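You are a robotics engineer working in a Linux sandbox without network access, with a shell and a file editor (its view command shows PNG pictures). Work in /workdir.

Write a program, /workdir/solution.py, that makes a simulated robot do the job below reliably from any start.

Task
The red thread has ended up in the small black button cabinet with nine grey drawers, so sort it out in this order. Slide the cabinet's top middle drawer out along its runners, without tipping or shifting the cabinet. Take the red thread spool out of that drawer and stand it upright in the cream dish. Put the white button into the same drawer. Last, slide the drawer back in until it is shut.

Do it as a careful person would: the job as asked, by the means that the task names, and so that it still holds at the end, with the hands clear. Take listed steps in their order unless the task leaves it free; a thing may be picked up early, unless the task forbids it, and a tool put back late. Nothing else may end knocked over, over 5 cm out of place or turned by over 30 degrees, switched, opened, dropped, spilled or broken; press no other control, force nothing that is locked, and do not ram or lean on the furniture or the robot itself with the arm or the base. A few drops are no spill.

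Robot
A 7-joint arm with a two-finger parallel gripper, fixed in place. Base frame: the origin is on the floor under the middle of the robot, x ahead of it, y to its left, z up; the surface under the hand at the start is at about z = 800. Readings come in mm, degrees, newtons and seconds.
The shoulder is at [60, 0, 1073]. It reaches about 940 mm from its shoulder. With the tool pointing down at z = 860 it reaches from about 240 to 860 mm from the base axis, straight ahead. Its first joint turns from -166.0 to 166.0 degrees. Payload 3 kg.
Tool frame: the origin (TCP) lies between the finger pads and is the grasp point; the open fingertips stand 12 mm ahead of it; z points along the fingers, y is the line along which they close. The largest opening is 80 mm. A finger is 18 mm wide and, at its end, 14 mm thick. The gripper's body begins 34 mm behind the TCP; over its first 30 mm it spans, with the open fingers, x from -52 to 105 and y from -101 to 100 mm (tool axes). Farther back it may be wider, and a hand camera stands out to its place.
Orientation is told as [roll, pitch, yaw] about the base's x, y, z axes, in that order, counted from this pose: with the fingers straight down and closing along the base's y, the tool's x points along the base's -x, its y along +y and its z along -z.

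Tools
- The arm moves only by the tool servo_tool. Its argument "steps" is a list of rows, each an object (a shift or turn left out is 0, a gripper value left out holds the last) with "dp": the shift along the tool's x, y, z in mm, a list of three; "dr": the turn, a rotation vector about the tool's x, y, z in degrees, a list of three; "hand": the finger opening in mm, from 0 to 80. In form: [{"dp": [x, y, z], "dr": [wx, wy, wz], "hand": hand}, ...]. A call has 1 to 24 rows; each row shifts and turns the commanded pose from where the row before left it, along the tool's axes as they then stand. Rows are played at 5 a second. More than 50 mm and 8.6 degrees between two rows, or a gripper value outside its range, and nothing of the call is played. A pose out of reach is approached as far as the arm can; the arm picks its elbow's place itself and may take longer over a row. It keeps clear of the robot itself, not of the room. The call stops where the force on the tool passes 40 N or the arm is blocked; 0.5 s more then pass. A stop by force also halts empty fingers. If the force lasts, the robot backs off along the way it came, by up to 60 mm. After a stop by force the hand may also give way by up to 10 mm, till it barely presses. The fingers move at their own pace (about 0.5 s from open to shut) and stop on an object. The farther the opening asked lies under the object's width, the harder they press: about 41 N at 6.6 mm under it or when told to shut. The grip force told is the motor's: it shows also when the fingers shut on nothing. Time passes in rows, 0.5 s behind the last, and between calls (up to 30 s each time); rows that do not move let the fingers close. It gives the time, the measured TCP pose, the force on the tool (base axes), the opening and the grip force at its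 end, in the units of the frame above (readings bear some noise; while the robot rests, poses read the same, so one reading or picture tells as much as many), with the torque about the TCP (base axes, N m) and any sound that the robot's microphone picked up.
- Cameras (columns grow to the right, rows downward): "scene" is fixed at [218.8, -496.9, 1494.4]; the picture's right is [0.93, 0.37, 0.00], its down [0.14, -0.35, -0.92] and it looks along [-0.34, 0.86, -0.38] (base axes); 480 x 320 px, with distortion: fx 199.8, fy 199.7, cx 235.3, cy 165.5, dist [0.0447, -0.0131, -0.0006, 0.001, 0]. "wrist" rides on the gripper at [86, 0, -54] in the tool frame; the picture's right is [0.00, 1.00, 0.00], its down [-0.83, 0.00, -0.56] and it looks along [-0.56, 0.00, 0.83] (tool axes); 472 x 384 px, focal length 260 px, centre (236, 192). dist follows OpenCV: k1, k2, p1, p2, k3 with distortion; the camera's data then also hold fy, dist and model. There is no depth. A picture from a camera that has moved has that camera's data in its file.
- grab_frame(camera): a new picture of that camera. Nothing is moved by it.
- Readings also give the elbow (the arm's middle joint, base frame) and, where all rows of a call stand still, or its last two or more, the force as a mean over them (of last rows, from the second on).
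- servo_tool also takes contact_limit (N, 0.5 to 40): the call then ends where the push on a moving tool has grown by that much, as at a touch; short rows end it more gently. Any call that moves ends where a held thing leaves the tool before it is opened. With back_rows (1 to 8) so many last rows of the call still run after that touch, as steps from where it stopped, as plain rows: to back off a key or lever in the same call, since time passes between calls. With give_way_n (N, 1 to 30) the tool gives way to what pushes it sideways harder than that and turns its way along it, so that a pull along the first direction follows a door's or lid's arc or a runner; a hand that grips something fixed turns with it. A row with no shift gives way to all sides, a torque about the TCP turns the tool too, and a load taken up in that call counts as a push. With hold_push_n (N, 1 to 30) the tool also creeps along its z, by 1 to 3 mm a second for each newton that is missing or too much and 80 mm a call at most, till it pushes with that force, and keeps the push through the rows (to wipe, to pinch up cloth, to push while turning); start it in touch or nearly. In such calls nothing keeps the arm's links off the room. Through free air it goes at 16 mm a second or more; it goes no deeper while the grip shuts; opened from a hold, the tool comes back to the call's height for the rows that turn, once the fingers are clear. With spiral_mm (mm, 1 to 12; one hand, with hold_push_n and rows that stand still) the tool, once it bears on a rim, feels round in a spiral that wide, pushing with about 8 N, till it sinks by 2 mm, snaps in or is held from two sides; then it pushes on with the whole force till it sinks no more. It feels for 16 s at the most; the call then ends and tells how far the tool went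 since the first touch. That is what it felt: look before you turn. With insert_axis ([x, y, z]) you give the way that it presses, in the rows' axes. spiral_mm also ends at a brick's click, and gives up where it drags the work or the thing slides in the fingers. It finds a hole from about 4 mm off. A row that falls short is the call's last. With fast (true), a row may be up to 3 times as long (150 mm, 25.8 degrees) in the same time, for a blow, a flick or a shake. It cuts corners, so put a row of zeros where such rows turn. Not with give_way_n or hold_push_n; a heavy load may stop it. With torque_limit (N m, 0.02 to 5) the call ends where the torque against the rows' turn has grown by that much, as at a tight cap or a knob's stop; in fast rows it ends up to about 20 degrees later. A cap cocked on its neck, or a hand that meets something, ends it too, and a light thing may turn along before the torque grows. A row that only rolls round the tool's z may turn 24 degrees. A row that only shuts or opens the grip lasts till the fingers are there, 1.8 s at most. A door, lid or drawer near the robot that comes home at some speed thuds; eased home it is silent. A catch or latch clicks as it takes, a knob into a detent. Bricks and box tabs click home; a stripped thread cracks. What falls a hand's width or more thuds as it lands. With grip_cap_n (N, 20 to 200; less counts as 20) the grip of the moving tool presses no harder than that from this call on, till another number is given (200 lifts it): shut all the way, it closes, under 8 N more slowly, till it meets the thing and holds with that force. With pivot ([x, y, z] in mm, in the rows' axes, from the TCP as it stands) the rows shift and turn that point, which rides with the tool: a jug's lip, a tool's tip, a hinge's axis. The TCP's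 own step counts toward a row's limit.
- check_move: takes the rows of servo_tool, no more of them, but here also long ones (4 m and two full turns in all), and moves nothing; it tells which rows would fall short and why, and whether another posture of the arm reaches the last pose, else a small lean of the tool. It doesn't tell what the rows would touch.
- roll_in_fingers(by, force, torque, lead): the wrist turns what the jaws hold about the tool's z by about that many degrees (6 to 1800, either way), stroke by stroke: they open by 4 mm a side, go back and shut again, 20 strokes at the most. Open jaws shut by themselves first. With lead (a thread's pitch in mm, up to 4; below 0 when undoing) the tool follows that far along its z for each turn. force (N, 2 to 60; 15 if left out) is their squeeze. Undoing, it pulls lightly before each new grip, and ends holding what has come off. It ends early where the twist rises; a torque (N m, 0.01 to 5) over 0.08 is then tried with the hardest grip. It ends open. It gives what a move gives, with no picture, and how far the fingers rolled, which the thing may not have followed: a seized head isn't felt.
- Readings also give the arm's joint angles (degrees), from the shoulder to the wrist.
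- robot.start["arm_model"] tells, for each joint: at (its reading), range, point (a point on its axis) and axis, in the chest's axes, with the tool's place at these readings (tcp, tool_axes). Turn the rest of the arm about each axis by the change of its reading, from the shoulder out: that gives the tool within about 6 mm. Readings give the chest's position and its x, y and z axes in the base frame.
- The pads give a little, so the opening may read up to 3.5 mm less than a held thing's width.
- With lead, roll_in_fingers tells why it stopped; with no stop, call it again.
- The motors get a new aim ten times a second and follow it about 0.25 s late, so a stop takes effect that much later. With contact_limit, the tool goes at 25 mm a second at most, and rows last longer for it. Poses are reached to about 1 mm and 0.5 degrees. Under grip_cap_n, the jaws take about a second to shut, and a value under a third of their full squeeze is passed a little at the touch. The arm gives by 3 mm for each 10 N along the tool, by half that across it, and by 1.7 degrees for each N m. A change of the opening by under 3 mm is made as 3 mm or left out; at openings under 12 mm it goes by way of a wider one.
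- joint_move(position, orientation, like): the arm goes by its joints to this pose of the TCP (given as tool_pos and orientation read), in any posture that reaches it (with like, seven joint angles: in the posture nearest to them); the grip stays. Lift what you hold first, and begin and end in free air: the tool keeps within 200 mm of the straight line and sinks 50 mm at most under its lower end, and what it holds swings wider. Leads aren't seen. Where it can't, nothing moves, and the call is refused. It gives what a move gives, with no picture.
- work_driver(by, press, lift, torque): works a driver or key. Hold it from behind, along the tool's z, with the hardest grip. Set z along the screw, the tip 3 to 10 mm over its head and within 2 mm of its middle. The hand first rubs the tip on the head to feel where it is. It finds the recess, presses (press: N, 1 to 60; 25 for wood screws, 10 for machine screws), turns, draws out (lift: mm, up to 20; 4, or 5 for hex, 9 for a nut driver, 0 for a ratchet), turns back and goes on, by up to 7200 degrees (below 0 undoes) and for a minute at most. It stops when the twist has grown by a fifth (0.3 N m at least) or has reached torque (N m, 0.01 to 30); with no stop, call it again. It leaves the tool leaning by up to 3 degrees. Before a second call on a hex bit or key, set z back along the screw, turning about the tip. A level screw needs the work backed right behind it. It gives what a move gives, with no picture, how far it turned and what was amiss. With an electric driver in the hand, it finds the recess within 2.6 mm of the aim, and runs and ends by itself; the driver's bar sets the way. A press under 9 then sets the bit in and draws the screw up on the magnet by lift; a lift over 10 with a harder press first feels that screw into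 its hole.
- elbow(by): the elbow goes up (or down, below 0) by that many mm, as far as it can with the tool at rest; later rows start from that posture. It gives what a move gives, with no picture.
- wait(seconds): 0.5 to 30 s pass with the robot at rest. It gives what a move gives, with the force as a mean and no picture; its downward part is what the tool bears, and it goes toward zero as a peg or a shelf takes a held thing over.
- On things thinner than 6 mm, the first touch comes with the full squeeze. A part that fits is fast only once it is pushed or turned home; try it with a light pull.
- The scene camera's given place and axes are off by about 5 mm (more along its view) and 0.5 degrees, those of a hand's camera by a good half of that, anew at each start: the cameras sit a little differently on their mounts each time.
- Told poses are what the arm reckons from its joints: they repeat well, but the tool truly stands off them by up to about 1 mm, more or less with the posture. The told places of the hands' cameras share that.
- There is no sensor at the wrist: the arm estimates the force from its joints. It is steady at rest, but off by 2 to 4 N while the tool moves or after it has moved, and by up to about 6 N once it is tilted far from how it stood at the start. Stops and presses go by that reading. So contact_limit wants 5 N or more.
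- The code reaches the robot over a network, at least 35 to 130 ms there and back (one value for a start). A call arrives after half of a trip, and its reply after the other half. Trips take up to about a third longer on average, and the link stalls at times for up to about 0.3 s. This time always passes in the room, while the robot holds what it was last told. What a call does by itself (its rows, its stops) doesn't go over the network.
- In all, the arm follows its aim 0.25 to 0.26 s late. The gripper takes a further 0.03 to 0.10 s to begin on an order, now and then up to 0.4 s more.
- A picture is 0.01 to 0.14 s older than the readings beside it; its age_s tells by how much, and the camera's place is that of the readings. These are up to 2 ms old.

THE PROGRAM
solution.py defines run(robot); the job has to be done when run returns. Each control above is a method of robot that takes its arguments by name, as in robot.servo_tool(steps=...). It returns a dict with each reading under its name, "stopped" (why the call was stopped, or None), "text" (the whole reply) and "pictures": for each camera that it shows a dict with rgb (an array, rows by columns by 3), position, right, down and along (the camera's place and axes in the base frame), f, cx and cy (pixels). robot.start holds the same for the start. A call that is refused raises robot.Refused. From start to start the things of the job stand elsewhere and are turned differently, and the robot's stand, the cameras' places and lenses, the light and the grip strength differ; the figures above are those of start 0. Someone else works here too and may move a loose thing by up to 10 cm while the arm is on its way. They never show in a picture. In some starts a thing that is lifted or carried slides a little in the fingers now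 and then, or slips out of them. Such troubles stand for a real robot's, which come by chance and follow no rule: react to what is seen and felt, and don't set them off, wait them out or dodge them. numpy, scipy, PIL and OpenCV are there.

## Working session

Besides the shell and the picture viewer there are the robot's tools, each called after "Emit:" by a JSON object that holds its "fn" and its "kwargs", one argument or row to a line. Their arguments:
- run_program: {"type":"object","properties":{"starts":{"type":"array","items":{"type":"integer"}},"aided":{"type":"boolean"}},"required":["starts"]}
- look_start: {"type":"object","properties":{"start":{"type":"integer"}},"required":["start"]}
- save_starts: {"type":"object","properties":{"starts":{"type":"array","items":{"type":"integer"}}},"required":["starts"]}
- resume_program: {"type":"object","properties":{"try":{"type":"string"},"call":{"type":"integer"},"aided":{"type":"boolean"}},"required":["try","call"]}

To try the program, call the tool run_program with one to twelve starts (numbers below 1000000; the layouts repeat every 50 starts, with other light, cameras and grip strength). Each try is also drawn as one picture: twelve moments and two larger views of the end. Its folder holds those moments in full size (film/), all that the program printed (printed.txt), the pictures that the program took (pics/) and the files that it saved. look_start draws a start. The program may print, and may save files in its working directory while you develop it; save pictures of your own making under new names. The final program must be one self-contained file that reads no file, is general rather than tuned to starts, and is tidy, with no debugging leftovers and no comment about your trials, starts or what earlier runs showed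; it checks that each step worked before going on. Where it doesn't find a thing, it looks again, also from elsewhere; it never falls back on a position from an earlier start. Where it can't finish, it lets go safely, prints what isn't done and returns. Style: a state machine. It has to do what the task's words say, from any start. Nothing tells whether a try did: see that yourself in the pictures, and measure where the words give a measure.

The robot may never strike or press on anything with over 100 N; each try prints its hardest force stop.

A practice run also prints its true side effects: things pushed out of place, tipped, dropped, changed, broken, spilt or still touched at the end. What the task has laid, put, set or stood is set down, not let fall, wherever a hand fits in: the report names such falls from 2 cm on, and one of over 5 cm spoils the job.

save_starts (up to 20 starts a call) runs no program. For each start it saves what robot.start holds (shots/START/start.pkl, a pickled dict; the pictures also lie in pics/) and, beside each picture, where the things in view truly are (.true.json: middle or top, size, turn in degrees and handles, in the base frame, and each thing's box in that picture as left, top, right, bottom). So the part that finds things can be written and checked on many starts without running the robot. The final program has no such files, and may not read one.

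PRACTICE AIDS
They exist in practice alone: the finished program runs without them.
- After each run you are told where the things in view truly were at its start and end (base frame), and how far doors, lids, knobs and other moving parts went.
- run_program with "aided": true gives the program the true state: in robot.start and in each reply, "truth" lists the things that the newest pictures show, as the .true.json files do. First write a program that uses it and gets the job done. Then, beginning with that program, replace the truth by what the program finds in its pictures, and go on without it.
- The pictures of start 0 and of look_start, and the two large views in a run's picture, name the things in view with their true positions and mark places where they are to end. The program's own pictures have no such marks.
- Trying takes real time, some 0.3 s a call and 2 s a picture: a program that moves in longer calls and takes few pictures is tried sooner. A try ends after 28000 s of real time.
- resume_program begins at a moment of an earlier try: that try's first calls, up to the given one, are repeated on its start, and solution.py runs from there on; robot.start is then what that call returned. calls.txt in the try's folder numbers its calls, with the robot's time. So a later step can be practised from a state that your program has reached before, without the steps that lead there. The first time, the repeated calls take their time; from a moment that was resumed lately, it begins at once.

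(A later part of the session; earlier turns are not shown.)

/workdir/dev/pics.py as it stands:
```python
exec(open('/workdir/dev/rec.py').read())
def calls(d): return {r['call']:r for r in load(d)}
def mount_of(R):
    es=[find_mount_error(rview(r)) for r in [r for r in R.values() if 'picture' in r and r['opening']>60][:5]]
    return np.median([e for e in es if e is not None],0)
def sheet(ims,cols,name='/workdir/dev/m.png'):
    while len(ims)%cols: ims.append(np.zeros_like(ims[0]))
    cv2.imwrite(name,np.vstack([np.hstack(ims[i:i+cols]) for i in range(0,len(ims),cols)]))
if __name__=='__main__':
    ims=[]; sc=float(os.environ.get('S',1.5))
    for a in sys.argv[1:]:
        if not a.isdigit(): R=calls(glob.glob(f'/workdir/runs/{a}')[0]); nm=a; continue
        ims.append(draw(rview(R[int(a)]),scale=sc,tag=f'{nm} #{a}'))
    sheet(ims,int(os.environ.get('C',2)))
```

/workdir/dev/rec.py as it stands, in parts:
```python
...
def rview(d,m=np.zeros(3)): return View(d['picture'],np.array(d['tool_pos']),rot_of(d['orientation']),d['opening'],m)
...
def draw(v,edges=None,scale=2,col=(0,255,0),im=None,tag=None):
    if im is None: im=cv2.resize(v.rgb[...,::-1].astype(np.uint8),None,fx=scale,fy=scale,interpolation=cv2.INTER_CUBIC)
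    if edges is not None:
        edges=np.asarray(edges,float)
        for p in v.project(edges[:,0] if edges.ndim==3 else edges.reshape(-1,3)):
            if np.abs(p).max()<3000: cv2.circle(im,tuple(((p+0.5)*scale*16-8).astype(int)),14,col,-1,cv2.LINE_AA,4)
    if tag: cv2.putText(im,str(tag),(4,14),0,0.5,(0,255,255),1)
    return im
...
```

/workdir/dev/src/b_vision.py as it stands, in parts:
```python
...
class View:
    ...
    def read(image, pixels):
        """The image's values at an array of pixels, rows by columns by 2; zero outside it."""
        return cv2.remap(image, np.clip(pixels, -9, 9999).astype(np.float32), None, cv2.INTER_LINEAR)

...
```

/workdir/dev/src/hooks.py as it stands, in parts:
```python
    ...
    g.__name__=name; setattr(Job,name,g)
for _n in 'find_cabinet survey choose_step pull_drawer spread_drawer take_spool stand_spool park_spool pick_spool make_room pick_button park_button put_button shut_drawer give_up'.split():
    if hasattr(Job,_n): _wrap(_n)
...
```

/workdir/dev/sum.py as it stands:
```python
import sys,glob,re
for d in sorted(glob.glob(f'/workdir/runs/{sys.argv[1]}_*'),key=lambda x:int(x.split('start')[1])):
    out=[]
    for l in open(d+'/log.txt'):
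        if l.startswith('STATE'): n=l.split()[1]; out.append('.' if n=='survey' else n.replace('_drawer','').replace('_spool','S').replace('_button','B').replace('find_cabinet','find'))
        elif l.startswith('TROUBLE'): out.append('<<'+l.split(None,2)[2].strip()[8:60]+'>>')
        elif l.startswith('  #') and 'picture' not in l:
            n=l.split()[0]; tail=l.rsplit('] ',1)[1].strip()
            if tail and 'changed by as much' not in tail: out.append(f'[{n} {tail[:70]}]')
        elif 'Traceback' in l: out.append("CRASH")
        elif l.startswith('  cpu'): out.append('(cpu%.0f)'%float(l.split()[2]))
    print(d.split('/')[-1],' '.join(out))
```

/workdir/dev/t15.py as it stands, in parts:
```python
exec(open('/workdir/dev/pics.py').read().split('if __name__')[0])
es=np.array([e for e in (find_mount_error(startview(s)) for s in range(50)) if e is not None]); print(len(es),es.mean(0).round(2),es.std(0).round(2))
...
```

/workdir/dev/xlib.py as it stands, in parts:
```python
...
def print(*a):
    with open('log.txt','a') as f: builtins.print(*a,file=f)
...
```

```bash
cd /workdir && python3 dev/sum.py 014; echo; cat runs/014_start14/log.txt | cut -c1-260 | tail -75
```

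```text
014_start11 find . pickB parkB (cpu13) . [#23 out of reach, approached as far as the arm can: row 8 (row 8: joint 5,] pull spread . [#44 out of reach, approached as far as the arm can: row 1] takeS standS parkS pickS standS . [#81 out of reach, approached as far as the arm can: row 1] pickB putB . [#105 out of reach, approached as far as the arm can: row 1] shut .
014_start14 find . [#5 out of reach, approached as far as the arm can: row 1] pull spread . [#23 out of reach, approached as far as the arm can: row 1] takeS <<'the spool does not stand in the drawer')>> . [#28 out of reach, approached as far as the arm can: row 1] pickS <<'the spool has moved')>> . [#43 out of reach, approached as far as the arm can: row 1] pickS <<'the spool has moved')>> . [#59 out of reach, approached as far as the arm can: row 1] pickS <<'the spool has moved')>> . [#75 out of reach, approached as far as the arm can: row 1] pickS <<'the spool has moved')>> give_up
014_start15 find . pull spread . [#22 out of reach, approached as far as the arm can: row 1] takeS <<'the spool does not stand in the drawer')>> . [#27 out of reach, approached as far as the arm can: row 1] pickS <<'the spool has moved')>> . [#42 out of reach, approached as far as the arm can: row 1] pickS <<'the spool has moved')>> . [#57 out of reach, approached as far as the arm can: row 1] pickS <<'the spool has moved')>> . [#72 out of reach, approached as far as the arm can: row 1] pickS <<'the spool has moved')>> give_up
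014_start16 find <<'it found no way there; nothing moved')>> find . pull spread . takeS standS parkS pickS standS . [#58 out of reach, approached as far as the arm can: row 1] pickB putB . [#81 out of reach, approached as far as the arm can: row 1] shut . [#94 out of reach, approached as far as the arm can: row 1]
014_start17 find . pull spread . takeS standS parkS pickS standS . [#58 out of reach, approached as far as the arm can: row 1] pickB putB . [#81 out of reach, approached as far as the arm can: row 1] shut . [#94 out of reach, approached as far as the arm can: row 1]
014_start18 find . [#5 out of reach, approached as far as the arm can: row 1] pull spread . [#23 out of reach, approached as far as the arm can: row 1] takeS standS parkS pickS standS . [#59 out of reach, approached as far as the arm can: row 1] pickB putB . [#82 out of reach, approached as far as the arm can: row 1] shut . [#96 out of reach, approached as far as the arm can: row 1]
014_start19 find . pull spread . takeS standS parkS pickS standS . pickB putB . shut [#86 heard: thud] .
014_start20 find . pickB parkB . pull spread . takeS standS parkS pickS standS . pickB putB . shut [#106 heard: thud] .

  #28 elbow 40.3 [235.9, 465.0, 1150.5] [0, 8, 90] F [1.5, 0.1, -2.5] op 79.9 q [36, -8, 33, 113, 1, 81, -23]  out of reach, approached as far as the arm can: row 1
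  #29 servo 42.1 [126.5, 459.0, 1100.6] [0, 5, 65] F [1.2, 0.2, -0.5] op 79.9 q [39, -17, 39, 127, 12, 72, 6] 
  #30 picture d=110.0 spool[246, 572, 988]t0 button[228, 494, 802] button[232, 640, 968] dish[310, 483, 813] cab[232, 728, 920]y-90.0t0
  #31 servo 44.1 [367.3, 461.5, 1099.7] [0, 5, 110] F [1.0, -0.8, -0.8] op 79.9 q [31, 2, 27, 111, -5, 70, -51] 
  #32 picture d=110.0 spool[246, 572, 988]t0 button[228, 494, 802] dish[310, 483, 813] button[450, 420, 802] cab[232, 728, 920]y-90.0t0
  #33 servo 45.9 [234.0, 605.9, 1109.4] [0, 0, 90] F [2.7, -0.7, -1.1] op 79.9 q [44, 15, 33, 96, -9, 72, -10] 
  #34 picture d=110.0 spool[246, 572, 988]t0 button[232, 640, 968] cab[232, 728, 920]y-90.0t0 dish[310, 483, 813]
  #35 servo 47.8 [235.6, 628.8, 1168.2] [0, -10, 90] F [0.3, 0.5, -0.7] op 79.9 q [43, 13, 34, 93, -5, 67, -13] 
  #36 picture d=110.0 spool[246, 572, 988]t0 button[232, 640, 968] cab[232, 728, 920]y-90.0t0 dish[310, 483, 813]
  SEEN cab [232.7, 648.5, 800.0, 0.3] d 111.55 dish [311.1, 484.1, 807.1] [77.5, -164.9, 7.2] button [229.1, 495.4, 802.6] [-4.4, -153.1, 2.7] spool [-2.5, 595.7, 821.5] [0.0, 0.0, 1.0] baskets [[[186.0, -180.0, -22.0], [372.0, 125.0, 135.0]]]
STATE pick_spool
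  #37 servo 51.0 [-0.7, 597.2, 976.5] [0, 0, 80] F [1.4, 0.1, -0.7] op 43.8 q [60, 18, 38, 113, -14, 53, 25] 
  #38 servo 52.0 [-1.6, 597.2, 887.3] [0, 0, 80] F [0.5, -1.1, -1.0] op 43.8 q [63, 28, 34, 116, -22, 43, 30] 
  #39 picture d=110.0 cab[232, 728, 920]y-90.0t0 dish[310, 483, 813]
TROUBLE pick_spool Trouble('the spool has moved')
STATE survey
  #40 servo 53.1 [-0.5, 596.7, 976.5] [0, 0, 80] F [2.8, 1.2, -1.8] op 79.9 q [60, 18, 38, 114, -14, 53, 25] 
  #41 servo 56.0 [234.4, 464.2, 1149.0] [0, 8, 90] F [1.6, -1.3, -1.2] op 79.9 q [40, -8, 29, 114, 1, 81, -22] 
  #42 picture d=110.0 spool[246, 572, 988]t0 button[228, 494, 802] button[232, 640, 968] dish[310, 483, 813] cab[232, 728, 920]y-90.0t0 button[450, 420, 802]
  #43 elbow 57.0 [234.5, 464.1, 1149.0] [0, 8, 90] F [1.6, -1.4, -1.1] op 79.9 q [40, -8, 29, 114, 1, 81, -22]  out of reach, approached as far as the arm can: row 1
  #44 servo 58.7 [125.3, 459.5, 1100.7] [0, 5, 65] F [0.6, 0.1, -0.2] op 79.9 q [43, -16, 36, 127, 11, 71, 8] 
  #45 picture d=110.0 spool[246, 572, 988]t0 button[228, 494, 802] button[232, 640, 968] dish[310, 483, 813] cab[232, 728, 920]y-90.0t0
  #46 servo 61.0 [367.2, 461.0, 1099.3] [0, 5, 110] F [-0.1, 0.7, -1.0] op 79.9 q [34, 2, 23, 112, -5, 70, -51] 
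  #47 picture d=110.0 spool[246, 572, 988]t0 button[228, 494, 802] dish[310, 483, 813] button[450, 420, 802] cab[232, 728, 920]y-90.0t0
  #48 servo 63.0 [232.8, 606.8, 1109.6] [0, 0, 90] F [1.6, -0.5, -1.4] op 79.9 q [47, 15, 30, 95, -8, 72, -11] 
  #49 picture d=110.0 spool[246, 572, 988]t0 button[232, 640, 968] cab[232, 728, 920]y-90.0t0 dish[310, 483, 813]
  #50 servo 64.2 [234.4, 629.3, 1169.4] [0, -10, 90] F [-0.1, 0.3, -2.3] op 79.9 q [46, 12, 31, 93, -4, 67, -13] 
  #51 picture d=110.0 spool[246, 572, 988]t0 button[232, 640, 968] cab[232, 728, 920]y-90.0t0 dish[310, 483, 813]
  SEEN cab [233.2, 648.5, 799.7, 0.4] d 111.97 dish [310.9, 484.2, 807.7] [76.7, -164.8, 8.0] button [229.0, 495.5, 803.2] [-5.2, -152.9, 3.5] spool [-3.5, 598.0, 821.2] [0.0, 0.0, 1.0] baskets [[[185.0, -170.0, -22.0], [297.0, 122.0, 135.0]]]
STATE pick_spool
  #52 servo 67.2 [-1.6, 540.1, 1130.1] [0, 0, 80] F [0.1, 1.7, -2.9] op 43.8 q [55, -4, 41, 113, 3, 70, 15] 
  #53 servo 68.9 [-2.4, 540.1, 886.5] [0, 0, 80] F [-0.4, 0.7, -1.3] op 43.8 q [62, 19, 34, 128, -18, 38, 29] 
  #54 servo 70.7 [-1.4, 599.9, 885.7] [0, 0, 80] F [0.8, -0.5, -1.1] op 43.8 q [65, 28, 32, 115, -21, 43, 30] 
  #55 picture d=110.0 cab[232, 728, 920]y-90.0t0 dish[310, 483, 813]
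TROUBLE pick_spool Trouble('the spool has moved')
STATE survey
  #56 servo 72.1 [-1.9, 469.2, 886.1] [0, 0, 80] F [1.7, 2.8, 0.0] op 79.9 q [57, 8, 39, 143, -10, 32, 25] 
  #57 servo 75.0 [234.2, 464.7, 1148.7] [0, 8, 90] F [0.1, 0.5, -0.1] op 79.9 q [42, -8, 26, 114, 0, 81, -22] 
  #58 picture d=110.0 spool[246, 572, 988]t0 button[228, 494, 802] button[232, 640, 968] dish[310, 483, 813] cab[232, 728, 920]y-90.0t0 button[450, 420, 802]
  #59 elbow 76.0 [234.1, 464.7, 1148.6] [0, 8, 90] F [0.3, 0.5, -0.5] op 79.9 q [42, -8, 26, 114, 0, 81, -22]  out of reach, approached as far as the arm can: row 1
  #60 servo 78.4 [125.0, 459.8, 1100.7] [0, 5, 65] F [-0.3, 0.5, -2.4] op 79.9 q [46, -15, 33, 127, 10, 71, 8] 
  #61 picture d=110.0 spool[246, 572, 988]t0 button[228, 494, 802] button[232, 640, 968] dish[310, 483, 813] cab[232, 728, 920]y-90.0t0
  #62 servo 80.6 [366.7, 461.5, 1099.9] [0, 5, 111] F [2.1, -1.1, -1.6] op 79.9 q [37, 2, 21, 111, -5, 70, -51] 
  #63 picture d=110.0 spool[246, 572, 988]t0 button[228, 494, 802] dish[310, 483, 813] button[450, 420, 802] cab[232, 728, 920]y-90.0t0
  #64 servo 82.3 [233.2, 606.6, 1110.0] [0, 0, 90] F [1.2, -0.4, 0.7] op 79.9 q [49, 15, 28, 95, -8, 72, -11] 
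  #65 picture d=110.0 spool[246, 572, 988]t0 button[232, 640, 968] cab[232, 728, 920]y-90.0t0 dish[310, 483, 813]
  #66 servo 83.7 [233.4, 629.5, 1169.4] [0, -10, 90] F [0.0, -0.1, -3.0] op 79.9 q [48, 12, 29, 92, -4, 67, -13] 
  #67 picture d=110.0 spool[246, 572, 988]t0 button[232, 640, 968] cab[232, 728, 920]y-90.0t0 dish[310, 483, 813]
  SEEN cab [232.7, 648.4, 799.8, 0.3] d 111.87 dish [310.8, 484.3, 807.8] [77.3, -164.5, 8.1] button [228.9, 495.6, 803.3] [-4.6, -152.8, 3.6] spool [-4.6, 597.9, 821.3] [0.0, 0.0, 1.0] baskets [[[186.0, -164.0, -22.0], [297.0, 120.0, 135.0]]]
STATE pick_spool
  #68 servo 85.8 [-3.9, 539.8, 1128.6] [0, 0, 80] F [2.0, 1.6, -1.7] op 43.8 q [57, -4, 39, 113, 2, 70, 15] 
  #69 servo 87.6 [-3.8, 539.4, 885.3] [0, 0, 80] F [1.3, -1.0, 0.3] op 43.8 q [64, 18, 32, 128, -16, 37, 28] 
  #70 servo 88.6 [-3.5, 600.2, 885.4] [0, 0, 80] F [0.3, -0.7, -1.3] op 43.8 q [67, 27, 30, 115, -20, 43, 29] 
  #71 picture d=110.0 cab[232, 728, 920]y-90.0t0 dish[310, 483, 813]
TROUBLE pick_spool Trouble('the spool has moved')
STATE survey
  #72 servo 90.7 [-3.6, 470.0, 886.0] [0, 0, 80] F [1.8, -0.2, -1.3] op 79.9 q [60, 8, 37, 142, -9, 32, 24] 
  #73 servo 92.8 [233.6, 463.9, 1149.7] [0, 8, 90] F [0.1, -0.6, -1.8] op 79.9 q [45, -8, 24, 113, 0, 81, -21] 
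  #74 picture d=110.0 spool[246, 572, 988]t0 button[228, 494, 802] button[232, 640, 968] dish[310, 483, 813] cab[232, 728, 920]y-90.0t0 button[450, 420, 802]
  #75 elbow 93.8 [232.7, 464.0, 1149.3] [0, 8, 90] F [0.3, -0.2, -1.2] op 79.9 q [45, -8, 24, 114, 0, 81, -21]  out of reach, approached as far as the arm can: row 1
  #76 servo 95.4 [124.3, 459.5, 1099.5] [0, 5, 65] F [2.3, 1.0, -0.1] op 79.9 q [48, -15, 31, 128, 9, 71, 10] 
  #77 picture d=110.0 spool[246, 572, 988]t0 button[228, 494, 802] dish[310, 483, 813] cab[232, 728, 920]y-90.0t0 button[450, 420, 802]
  #78 servo 97.4 [366.1, 461.9, 1099.8] [0, 5, 111] F [0.6, 0.5, -1.5] op 79.9 q [40, 2, 18, 111, -5, 70, -51] 
  #79 picture d=110.0 spool[246, 572, 988]t0 button[228, 494, 802] dish[310, 483, 813] button[450, 420, 802] cab[232, 728, 920]y-90.0t0
  #80 servo 99.3 [231.4, 606.9, 1110.3] [0, 0, 90] F [0.7, -1.1, -2.0] op 79.9 q [51, 14, 26, 95, -7, 72, -11] 
  #81 picture d=110.0 spool[246, 572, 988]t0 button[232, 640, 968] cab[232, 728, 920]y-90.0t0 dish[310, 483, 813]
  #82 servo 101.3 [234.1, 628.3, 1169.4] [0, -10, 90] F [-2.3, -0.1, -2.7] op 79.9 q [50, 11, 27, 93, -3, 67, -14] 
  #83 picture d=110.0 spool[246, 572, 988]t0 button[232, 640, 968] cab[232, 728, 920]y-90.0t0 dish[310, 483, 813]
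  SEEN cab [233.0, 648.4, 800.0, 0.4] d 111.76 dish [310.9, 484.3, 807.2] [76.8, -164.6, 7.2] button [228.9, 495.6, 802.7] [-5.1, -152.8, 2.7] spool [-3.8, 595.3, 821.5] [0.0, 0.0, 1.0] baskets [[[185.0, -167.0, -22.0], [297.0, 120.0, 135.0]]]
STATE pick_spool
  #84 servo 103.8 [-3.6, 596.6, 975.2] [0, 0, 80] F [1.1, 0.9, -0.7] op 43.8 q [68, 17, 30, 114, -11, 52, 23] 
  #85 servo 104.8 [-3.2, 596.8, 885.5] [0, 0, 80] F [2.3, 1.7, -1.1] op 43.8 q [70, 26, 27, 116, -17, 42, 27] 
  #86 picture d=110.0 cab[232, 728, 920]y-90.0t0 dish[310, 483, 813]
TROUBLE pick_spool Trouble('the spool has moved')
STATE give_up
```

```bash
cd /workdir && head -42 runs/014_start14/log.txt | cut -c1-230 | tail -28; grep -n "spool\[" runs/014_start15/log.txt | cut -c1-200 | head -5; C=3 S=1.2 python3 dev/pics.py 014_start14 22 25 27 30 34 014_start15 24
```

```text
  #11 servo 15.7 [231.9, 629.4, 1002.1] [0, -35, 90] F [-1.1, -0.6, 3.8] op 55.0 q [51, 14, 25, 125, 22, 9, -36] 
  #12 servo 17.3 [232.4, 587.5, 1001.4] [0, -35, 90] F [1.0, 3.7, 5.5] op 55.0 q [44, 9, 33, 132, 33, 8, -47] 
  #13 servo 18.7 [232.4, 587.4, 1001.2] [0, -35, 90] F [0.1, 1.8, -0.5] op 67.8 q [44, 9, 33, 132, 33, 8, -47] 
  #14 servo 19.8 [232.3, 551.7, 1047.7] [0, -35, 90] F [-1.1, 2.3, -1.0] op 67.8 q [41, -3, 34, 137, 41, 16, -51] 
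  #15 picture d=41.8 cab[232, 725, 920]y-90.0t0 dish[310, 483, 813]
STATE spread_drawer
  #16 servo 23.0 [234.3, 626.3, 1075.1] [0, 0, 0] F [1.0, -1.1, -1.8] op 0.0 q [47, 21, 32, 94, -11, 70, 81] 
  #17 servo 25.1 [234.7, 625.7, 1036.7] [0, 0, 0] F [0.5, 0.6, 0.1] op 0.0 q [47, 22, 31, 97, -12, 64, 82] 
  #18 servo 29.9 [234.4, 592.8, 1036.2] [0, 0, 0] F [1.4, 2.0, -0.6] op 75.5 q [44, 16, 32, 106, -9, 61, 80] 
  #19 servo 30.9 [234.5, 591.7, 1036.0] [0, 0, 0] F [1.3, 0.8, -1.3] op 67.3 q [44, 16, 32, 106, -9, 61, 80] 
  #20 servo 32.1 [234.9, 592.1, 1096.2] [0, 0, 0] F [0.3, 0.1, -2.8] op 67.3 q [44, 13, 32, 100, -7, 69, 78] 
STATE survey
  #21 servo 35.1 [235.6, 461.1, 1150.4] [0, 8, 90] F [1.8, 0.0, -1.7] op 80.1 q [37, -9, 31, 114, 2, 81, -23] 
  #22 picture d=110.0 spool[246, 572, 988]t0 button[228, 494, 802] button[232, 640, 968] dish[310, 483, 813] cab[232, 728, 920]y-90.0t0 button[450, 420, 802]
  #23 elbow 36.1 [235.3, 461.4, 1150.5] [0, 8, 90] F [2.0, 0.0, -1.3] op 80.1 q [37, -9, 32, 114, 2, 81, -23]  out of reach, approached as far as the arm can: row 1
  SEEN cab [233.3, 649.3, 800.7, 0.5] d 111.9 dish [310.9, 484.4, 807.2] [76.2, -165.5, 6.5] button [229.1, 495.7, 802.7] [-5.5, -153.5, 2.0] spool None baskets [[[185.0, -175.0, -22.0], [372.0, 120.0, 135.0]]]
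STATE take_spool
  #24 servo 37.7 [235.6, 593.9, 1064.8] [0, 0, 90] F [1.0, -1.3, -1.7] op 36.1 q [42, 16, 35, 102, -9, 66, -10] 
  #25 picture d=110.0 spool[246, 572, 988]t0 button[228, 494, 802] button[232, 640, 968] cab[232, 728, 920]y-90.0t0 dish[310, 483, 813]
TROUBLE take_spool Trouble('the spool does not stand in the drawer')
STATE survey
  #26 servo 39.3 [236.2, 464.5, 1150.8] [0, 8, 90] F [1.7, 0.4, -2.5] op 79.9 q [36, -8, 33, 113, 2, 81, -23] 
  #27 picture d=110.0 spool[246, 572, 988]t0 button[228, 494, 802] button[232, 640, 968] dish[310, 483, 813] cab[232, 728, 920]y-90.0t0 button[450, 420, 802]
  #28 elbow 40.3 [235.9, 465.0, 1150.5] [0, 8, 90] F [1.5, 0.1, -2.5] op 79.9 q [36, -8, 33, 113, 1, 81, -23]  out of reach, approached as far as the arm can: row 1
  #29 servo 42.1 [126.5, 459.0, 1100.6] [0, 5, 65] F [1.2, 0.2, -0.5] op 79.9 q [39, -17, 39, 127, 12, 72, 6] 
  #30 picture d=110.0 spool[246, 572, 988]t0 button[228, 494, 802] button[232, 640, 968] dish[310, 483, 813] cab[232, 728, 920]y-90.0t0
  #31 servo 44.1 [367.3, 461.5, 1099.7] [0, 5, 110] F [1.0, -0.8, -0.8] op 79.9 q [31, 2, 27, 111, -5, 70, -51] 
  #32 picture d=110.0 spool[246, 572, 988]t0 button[228, 494, 802] dish[310, 483, 813] button[450, 420, 802] cab[232, 728, 920]y-90.0t0
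6:  #4 picture d=0.0 spool[230, 645, 988]t0 button[302, 339, 802] dish[239, 434, 813] cab[230, 675, 920]y-90.0t0 button[450, 370, 802]
27:  #21 picture d=109.4 spool[249, 529, 988]t0 button[302, 339, 802] button[231, 591, 968] dish[239, 434, 813] cab[231, 677, 920]y-90.0t0 button[450, 370, 802]
32:  #24 picture d=109.4 spool[249, 529, 988]t0 button[231, 591, 968] cab[231, 677, 920]y-90.0t0 dish[239, 434, 813]
36:  #26 picture d=109.4 spool[249, 529, 988]t0 button[302, 339, 802] button[231, 591, 968] dish[239, 434, 813] cab[231, 677, 920]y-90.0t0 button[450, 370, 802]
39:  #29 picture d=109.4 spool[249, 529, 988]t0 button[302, 339, 802] button[231, 591, 968] dish[239, 434, 813] cab[231, 677, 920]y-90.0t0
```

View /workdir/dev/m.png

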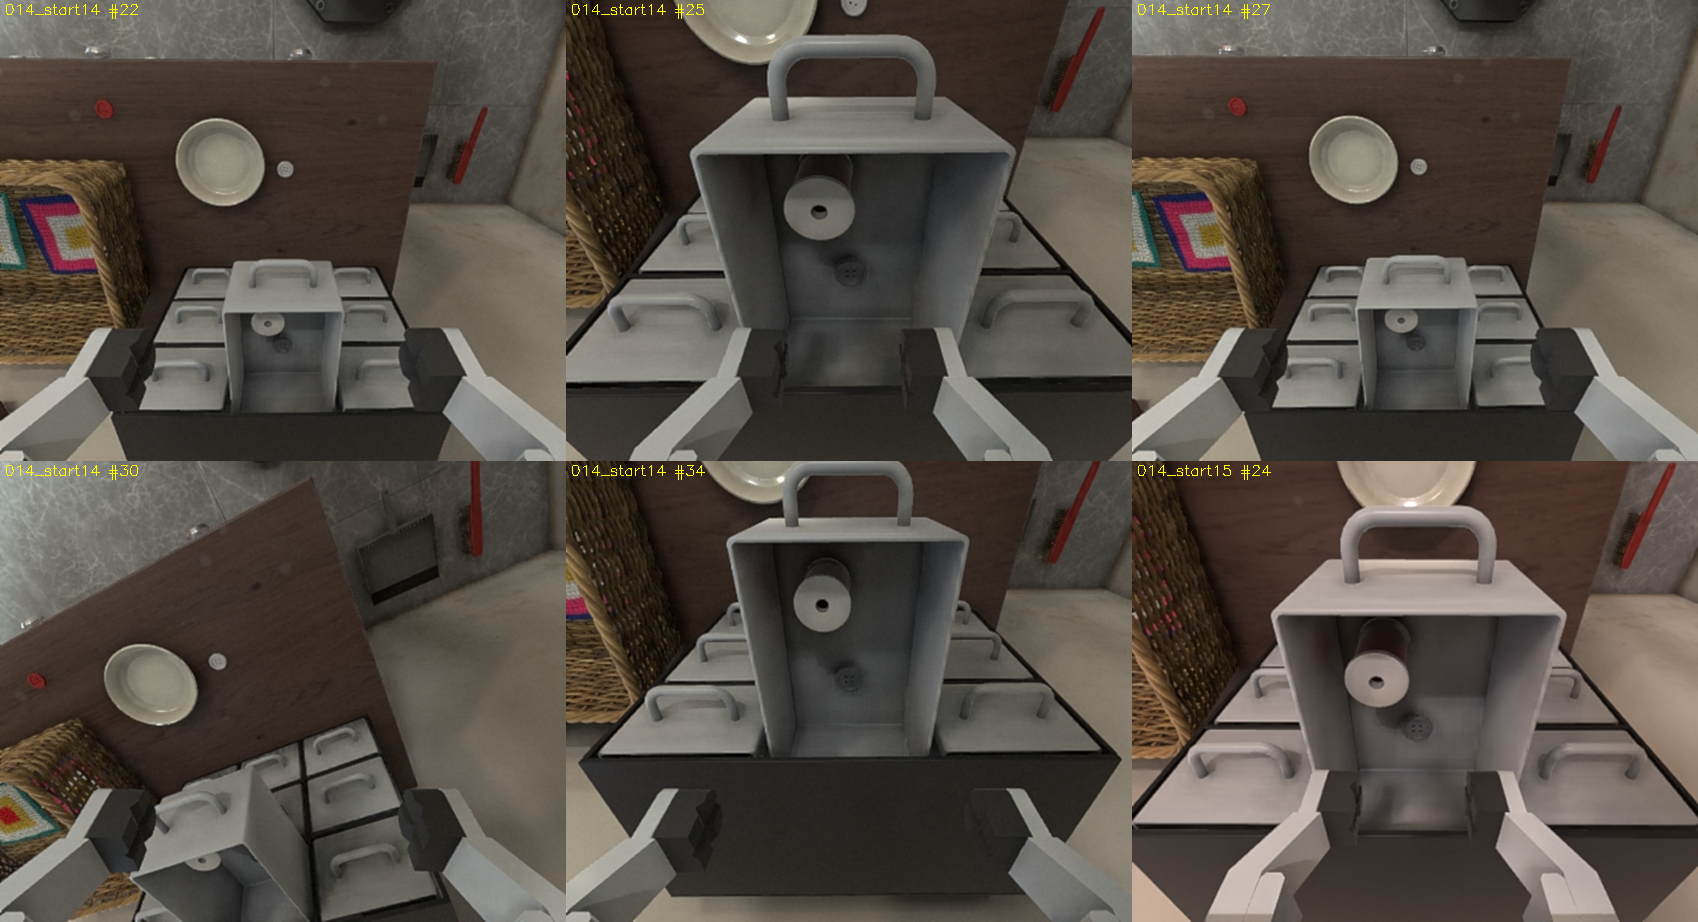

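```bash
cd /workdir && head -40 runs/014_start11/log.txt | cut -c1-250; head -8 runs/014_start16/log.txt | cut -c1-200; head -8 runs/014_start14/log.txt | cut -c1-200; for s in 11 16 17 18 19 20; do grep -h "force\|hardest" runs/014_start$s/printed.txt; done; ls runs/014_start11
```

```text
STATE find_cabinet
  #1 joint 3.3 [214.8, 372.3, 1289.5] [0, 0, 85] F [0.9, 2.9, 0.2] op 80.0 q [65, -26, 2, 113, 1, 93, -18] 
  #2 picture d=0.0 button[159, 562, 802]
STATE survey
  #3 servo 6.5 [282.0, 410.1, 1150.5] [0, 8, 90] F [1.2, 1.3, 1.5] op 80.0 q [62, -12, 1, 119, -3, 80, -27] 
  #4 picture d=0.0 spool[280, 645, 988]t0 button[159, 562, 802] dish[200, 472, 813] cab[280, 675, 920]y-90.0t0 button[500, 370, 802]
  SEEN cab [279.9, 594.9, 799.3, 0.5] d 0.0 dish [200.8, 471.2, 805.8] [-80.2, -123.1, 6.5] button [159.0, 561.4, 801.3] [-121.2, -32.5, 2.0] spool None baskets [[[186.0, -170.0, -22.0], [372.0, 187.0, 135.0]]]
STATE pick_button
  #5 servo 10.4 [147.5, 534.0, 866.3] [0, -31, 70] F [1.0, 0.1, -1.4] op 34.2 q [115, 23, -40, 143, -39, -15, 51] 
  #6 picture d=0.0 button[159, 562, 802] dish[200, 472, 813] cab[280, 675, 920]y-90.0t0
  #7 servo 11.3 [152.4, 551.8, 846.0] [0, -31, 70] F [1.8, 1.9, 2.4] op 34.2 q [110, 28, -36, 139, -39, -16, 52] 
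  #8 servo 12.8 [156.9, 564.4, 824.8] [0, -31, 70] F [0.0, 0.1, 2.9] op 34.2 q [108, 32, -33, 135, -38, -18, 52] 
  #9 servo 13.8 [156.8, 564.3, 821.0] [0, -31, 70] F [0.3, 0.6, 2.7] op 34.2 q [108, 33, -34, 135, -37, -18, 52] 
  #10 servo 16.9 [156.8, 563.7, 815.2] [0, -31, 70] F [2.1, 1.7, 1.1] op 34.2 q [108, 34, -34, 135, -37, -19, 52] stopped in row 13: the force on the tool changed by as much as was asked; the commanded po
  #11 servo 17.7 [156.8, 563.8, 815.1] [0, -31, 70] F [1.6, 2.1, 1.6] op 34.2 q [108, 34, -34, 135, -37, -19, 52] 
  #12 servo 18.7 [156.8, 563.8, 815.2] [0, -31, 70] F [1.6, 1.9, 1.6] op 20.5 q [108, 34, -34, 135, -37, -19, 52] 
  #13 servo 19.5 [156.6, 563.9, 821.8] [0, -31, 70] F [1.6, 1.8, 1.3] op 20.5 q [108, 33, -33, 135, -37, -18, 52] 
  #14 servo 20.6 [147.0, 537.0, 868.7] [0, -31, 70] F [2.9, 3.0, 1.3] op 20.5 q [114, 22, -39, 143, -37, -14, 49] 
STATE park_button
  #15 servo 34.9 [244.8, 379.4, 864.0] [0, -31, 30] F [0.0, 0.5, -0.8] op 20.5 q [149, 25, -76, 165, -8, -14, 57] 
  #16 servo 35.7 [261.1, 388.7, 842.6] [0, -31, 30] F [1.2, 2.4, 1.0] op 20.5 q [135, 29, -64, 161, -10, -18, 58] 
  #17 servo 37.2 [271.8, 395.6, 820.6] [0, -31, 30] F [1.9, 0.6, -0.1] op 20.5 q [125, 33, -56, 158, -12, -21, 60] 
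  #18 servo 38.2 [271.4, 395.6, 817.2] [0, -31, 30] F [2.2, 1.8, 0.7] op 20.5 q [125, 33, -56, 158, -12, -21, 61] 
  #19 servo 40.0 [271.9, 395.1, 815.1] [0, -31, 30] F [2.7, 1.2, 1.5] op 20.2 q [125, 35, -57, 158, -15, -22, 64] stopped in row 6: the force on the tool changed by as much as was asked; the commanded pos
  #20 servo 41.0 [271.9, 395.0, 815.1] [0, -31, 30] F [2.8, 1.1, 1.2] op 34.2 q [125, 35, -57, 158, -15, -22, 64] 
  #21 servo 42.5 [245.4, 379.3, 866.2] [0, -31, 30] F [3.1, 1.6, 1.1] op 34.2 q [150, 25, -78, 165, -10, -14, 58] 
  cpu park_button 12.53
STATE survey
  #22 servo 46.2 [227.4, 368.8, 901.2] [0, -31, 30] F [0.3, -0.4, 0.7] op 34.2 q [123, 9, -32, 152, 100, -22, -44] 
  #23 servo 49.9 [228.0, 369.2, 1034.2] [0, -31, 30] F [2.0, 0.1, -0.9] op 34.2 q [13, -15, 62, 133, 163, -33, -121]  out of reach, approached as far as the arm can: row 8 (row 8: joint 5, 6 at its 
  #24 joint 54.6 [280.5, 410.5, 1151.5] [0, 8, 91] F [0.2, 1.3, 1.5] op 34.2 q [53, -13, 10, 119, -2, 80, -28] 
  #25 servo 55.9 [280.7, 410.8, 1151.4] [0, 8, 91] F [0.4, 1.5, 1.3] op 80.0 q [53, -13, 10, 119, -2, 80, -28] 
  #26 picture d=0.0 spool[280, 645, 988]t0 button[272, 394, 802] dish[200, 472, 813] cab[280, 675, 920]y-90.0t0 button[500, 370, 802]
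  SEEN cab [279.6, 594.9, 800.0, 0.4] d 0.0 dish [200.5, 471.1, 806.5] [-80.0, -123.2, 6.5] button [273.0, 393.9, 802.0] [-8.1, -200.9, 2.0] spool None baskets [[[188.0, -184.0, -22.0], [372.0, 140.0, 135.0]]]
STATE pull_drawer
  #27 servo 58.1 [280.4, 544.9, 1053.2] [0, -35, 90] F [1.8, 1.7, 2.4] op 68.0 q [60, -2, 8, 134, 41, 19, -57] 
  #28 picture d=0.0 cab[280, 675, 920]y-90.0t0 dish[200, 472, 813]
  #29 servo 59.0 [279.8, 563.7, 1026.8] [0, -35, 90] F [0.3, 2.3, 3.2] op 68.0 q [61, 4, 9, 131, 43, 16, -59] 
  #30 servo 60.7 [279.2, 579.7, 1002.7] [0, -35, 90] F [2.3, 1.7, 2.2] op 68.0 q [61, 8, 10, 129, 45, 14, -61] 
  #31 servo 62.1 [279.3, 579.6, 1003.5] [0, -35, 90] F [0.6, 1.7, 1.6] op 55.0 q [61, 8, 10, 129, 46, 14, -61] 
STATE find_cabinet
TROUBLE find_cabinet Refused('it found no way there; nothing moved')
STATE find_cabinet
  #1 joint 3.7 [214.9, 372.4, 1289.5] [0, 0, 85] F [-0.5, -1.3, -0.2] op 79.9 q [66, -26, 1, 113, 0, 93, -18] 
  #2 picture d=0.0 button[301, 381, 802]
STATE survey
  #3 servo 7.1 [280.7, 457.4, 1148.2] [0, 8, 90] F [0.1, -0.3, -0.1] op 79.9 q [64, -5, 1, 111, -3, 81, -24] 
  #4 picture d=0.0 spool[280, 695, 988]t0 button[301, 381, 802] dish[350, 538, 813] cab[280, 725, 920]y-90.0t0 button[500, 420, 802]
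STATE find_cabinet
  #1 joint 2.0 [391.9, 175.9, 1290.2] [0, 0, 50] F [1.7, -0.4, -0.4] op 80.1 q [28, -31, 0, 116, 0, 94, -22] 
  #2 picture d=0.0 button[228, 494, 802]
STATE survey
  #3 servo 6.9 [235.7, 462.1, 1149.5] [0, 8, 90] F [1.7, -2.2, -1.6] op 80.1 q [44, -8, 24, 114, 0, 81, -22] 
  #4 picture d=0.0 spool[230, 695, 988]t0 button[228, 494, 802] dish[310, 483, 813] cab[230, 725, 920]y-90.0t0 button[450, 420, 802]
  #5 elbow 7.9 [235.6, 462.1, 1149.5] [0, 8, 90] F [1.6, -2.1, -1.5] op 80.1 q [45, -8, 24, 114, 0, 81, -22]  out of reach, approached as far as the arm can: row 1
  SEEN cab [230.9, 646.4, 800.7, 0.3] d 0.43 dish [311.2, 484.3, 807.2] [79.4, -162.5, 6.5] button [229.2, 495.6, 802.7] [-2.5, -150.8, 2.0] spool None baskets [[[188.0, -170.0, -22.0], [372.0, 140.0,
calls.txt
film
film.png
log.txt
pics
printed.txt
rec.pkl
solution.py
```

```bash
cd /workdir && for s in 19 20 18; do sed -n '/STATE shut_drawer/,$p' runs/014_start$s/log.txt | cut -c1-200; done; grep -h HELD runs/014_*/log.txt | sed 's/.*HELD/HELD/'
```

```text
STATE shut_drawer
  #79 servo 104.2 [325.2, 533.1, 1053.7] [0, -35, 89] F [-0.9, -1.2, 0.6] op 68.0 q [64, 0, 0, 132, 41, 22, -60] 
  #80 picture d=110.4 spool[306, 553, 828]t0 dish[307, 554, 813] cab[329, 775, 920]y-90.0t0
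  #81 servo 105.1 [323.5, 552.2, 1025.2] [0, -35, 89] F [-1.7, 0.3, 1.0] op 68.0 q [64, 5, 1, 129, 44, 19, -63] 
  #82 servo 106.8 [324.1, 568.1, 1002.8] [0, -35, 89] F [-0.6, -1.5, 1.3] op 68.0 q [64, 9, 3, 127, 47, 17, -65] 
  #83 servo 107.8 [324.4, 567.9, 1002.9] [0, -35, 89] F [-0.7, -1.5, 1.5] op 55.1 q [64, 9, 3, 127, 47, 17, -65] 
  #84 servo 108.6 [324.4, 567.9, 1002.8] [0, -35, 89] F [-1.1, -1.7, 5.1] op 55.1 q [64, 9, 3, 127, 47, 16, -65] 
  #85 servo 113.9 [326.4, 673.5, 1002.8] [0, -35, 89] F [-1.6, -3.1, 11.5] op 55.1 q [71, 24, -2, 107, 38, 20, -53] 
  #86 servo 116.5 [326.6, 679.4, 1002.7] [0, -35, 89] F [-2.0, -9.7, 10.7] op 55.1 q [72, 25, -3, 106, 38, 20, -52]  heard: thud
  #87 servo 117.9 [326.4, 680.4, 1002.6] [0, -35, 89] F [-1.9, -2.9, 0.2] op 68.0 q [72, 25, -3, 106, 38, 20, -52] 
  #88 servo 119.5 [325.1, 647.1, 1045.6] [0, -35, 89] F [0.2, 0.6, 0.4] op 68.0 q [72, 16, -4, 112, 34, 23, -50] 
STATE survey
  #89 servo 121.3 [323.1, 509.3, 1148.3] [0, 8, 89] F [1.6, -1.1, 0.7] op 79.9 q [75, 7, -12, 97, -2, 84, -25] 
  #90 picture d=0.1 spool[306, 553, 828]t0 button[328, 801, 968] dish[307, 554, 813] cab[328, 776, 920]y-91.0t0 button[550, 470, 802]
  SEEN cab [326.2, 695.5, 800.4, -1.6] d 0.15 dish [306.2, 553.2, 806.9] [-16.0, -142.8, 6.5] button None None spool [305.1, 552.9, 828.4] [0.0, 0.0, 1.0] baskets [[[190.0, -180.0, -22.0], [372.0, 112
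STATE shut_drawer
  #99 servo 135.6 [327.7, 536.0, 1052.6] [0, -35, 90] F [2.3, 0.7, -0.1] op 68.0 q [64, 0, 0, 131, 43, 22, -62] 
  #100 picture d=110.5 spool[392, 548, 828]t0 dish[392, 548, 813] cab[330, 777, 920]y-90.0t0
  #101 servo 136.6 [329.0, 553.5, 1026.9] [0, -35, 90] F [2.1, -0.4, -1.5] op 68.0 q [64, 5, 0, 128, 46, 20, -65] 
  #102 servo 138.3 [329.1, 569.5, 1004.3] [0, -35, 90] F [2.0, -0.3, -0.2] op 68.0 q [64, 10, 2, 126, 49, 18, -67] 
  #103 servo 139.8 [329.2, 569.4, 1004.3] [0, -35, 90] F [2.2, -0.3, -0.4] op 54.7 q [64, 10, 2, 126, 49, 18, -67] 
  #104 servo 140.6 [329.2, 569.4, 1004.3] [0, -35, 90] F [1.6, 0.0, 3.3] op 54.7 q [64, 10, 2, 126, 49, 18, -68] 
  #105 servo 146.0 [329.4, 676.6, 1004.0] [0, -35, 90] F [2.3, -4.0, 7.8] op 54.7 q [72, 24, -3, 106, 40, 21, -55] 
  #106 servo 148.7 [329.7, 683.5, 1003.8] [0, -35, 90] F [3.9, -5.5, 8.9] op 54.7 q [72, 25, -3, 104, 39, 21, -54]  heard: thud
  #107 servo 150.1 [329.8, 683.4, 1003.7] [0, -35, 90] F [2.9, -1.3, -0.6] op 67.6 q [72, 25, -3, 104, 39, 21, -54] 
  #108 servo 151.3 [329.1, 650.7, 1047.4] [0, -35, 90] F [2.5, 0.1, -2.1] op 67.6 q [72, 17, -5, 110, 36, 24, -52] 
STATE survey
  #109 servo 153.9 [329.1, 514.1, 1150.3] [0, 8, 90] F [0.6, 0.3, 1.5] op 79.6 q [75, 8, -13, 95, -2, 84, -27] 
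  #110 picture d=0.0 spool[392, 548, 828]t0 button[330, 806, 968] dish[392, 548, 813] cab[330, 780, 920]y-90.0t0 button[550, 470, 802]
  SEEN cab [328.9, 701.6, 801.0, -0.3] d 0.14 dish [391.1, 549.1, 807.5] [62.9, -152.2, 6.5] button None None spool [391.0, 549.4, 829.0] [0.0, 0.0, 1.0] baskets [[[186.0, -185.0, -22.0], [372.0, 167.
STATE shut_drawer
  #83 servo 112.7 [226.4, 485.4, 1052.7] [0, -35, 89] F [0.6, -0.1, 2.5] op 68.0 q [-60, 22, 126, 150, -18, 12, -9] 
  #84 picture d=107.3 spool[206, 525, 828]t0 dish[206, 526, 813] cab[229, 724, 920]y-91.0t0
  #85 servo 113.8 [225.2, 504.1, 1025.8] [0, -35, 89] F [1.1, 0.0, 1.3] op 68.0 q [-48, 16, 116, 149, -12, 6, -13] 
  #86 servo 115.7 [225.1, 520.1, 1002.8] [0, -35, 89] F [0.5, 0.0, 2.7] op 68.0 q [-30, 13, 99, 147, -5, 2, -18] 
  #87 servo 117.2 [225.4, 520.0, 1003.0] [0, -35, 89] F [0.2, 0.7, 2.8] op 55.1 q [-30, 13, 99, 147, -5, 2, -18] 
  #88 servo 118.0 [225.4, 520.0, 1002.9] [0, -35, 89] F [-0.5, -2.1, 8.9] op 55.1 q [-29, 13, 99, 147, -5, 2, -18] 
  #89 servo 123.3 [227.4, 623.5, 1002.8] [0, -35, 89] F [1.3, -4.5, 11.5] op 55.1 q [27, 18, 46, 128, -12, 6, -9] 
  #90 servo 126.1 [227.2, 629.5, 1001.4] [0, -35, 89] F [2.2, -6.3, 11.0] op 54.7 q [29, 18, 45, 126, -13, 6, -8] 
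  #91 servo 128.0 [227.2, 629.5, 1001.4] [0, -35, 89] F [1.6, -0.4, 2.0] op 67.7 q [29, 18, 45, 127, -13, 6, -8] 
  #92 servo 129.2 [226.9, 596.6, 1046.0] [0, -35, 89] F [1.9, 2.7, 0.2] op 67.7 q [4, 10, 70, 132, 3, 11, -20] 
STATE survey
  #93 servo 131.0 [228.0, 596.9, 1129.5] [0, 0, 89] F [1.5, 0.2, -0.1] op 79.6 q [22, 19, 60, 95, -17, 75, -4] 
  #94 servo 132.4 [224.0, 459.0, 1149.6] [0, 8, 89] F [0.9, 1.3, 0.2] op 79.6 q [10, -16, 56, 115, 10, 82, -28] 
  #95 picture d=0.0 spool[206, 525, 828]t0 button[229, 749, 968] dish[206, 526, 813] cab[229, 725, 920]y-91.0t0 button[450, 420, 802]
  #96 elbow 133.9 [224.1, 459.8, 1149.7] [0, 8, 89] F [0.7, 0.7, 1.1] op 79.6 q [28, -11, 41, 115, 4, 81, -23]  out of reach, approached as far as the arm can: row 1
  SEEN cab [227.7, 644.5, 800.8, -1.6] d 0.22 dish [205.9, 525.1, 807.3] [-18.4, -120.0, 6.5] button None None spool [205.3, 524.6, 828.8] [0.0, 0.0, 1.0] baskets [[[190.0, -177.0, -22.0], [372.0, 170
HELD thread spool [2.0, -0.4, 4.0] 0
HELD thread spool [-0.0, -0.6, 4.8] 0
HELD thread spool [2.1, 1.0, 5.1] 0
HELD thread spool [1.4, 0.2, 5.3] 0
HELD thread spool [-0.0, 0.5, 4.1] 0
HELD thread spool [1.6, -0.0, 5.2] 0
```

```bash
cd /workdir && cat > dev/t16.py <<'EOF'
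exec(open('/workdir/dev/pics.py').read().split("if __name__")[0])
ims=[]
for d in sorted(glob.glob('/workdir/runs/01[234]_*')):
    R=calls(d)
    for r in R.values():
        if r['state']=='put_button' and 'picture' in r:
            im=draw(rview(r),scale=2,tag=None)[60:560,270:680].copy()
            cv2.putText(im,d[-11:]+f" #{r['call']}",(4,14),0,0.5,(0,255,255),1)
            ims.append(im)
print(len(ims)); sheet(ims[:12],4)
EOF
python3 dev/t16.py
```

```text
13
```

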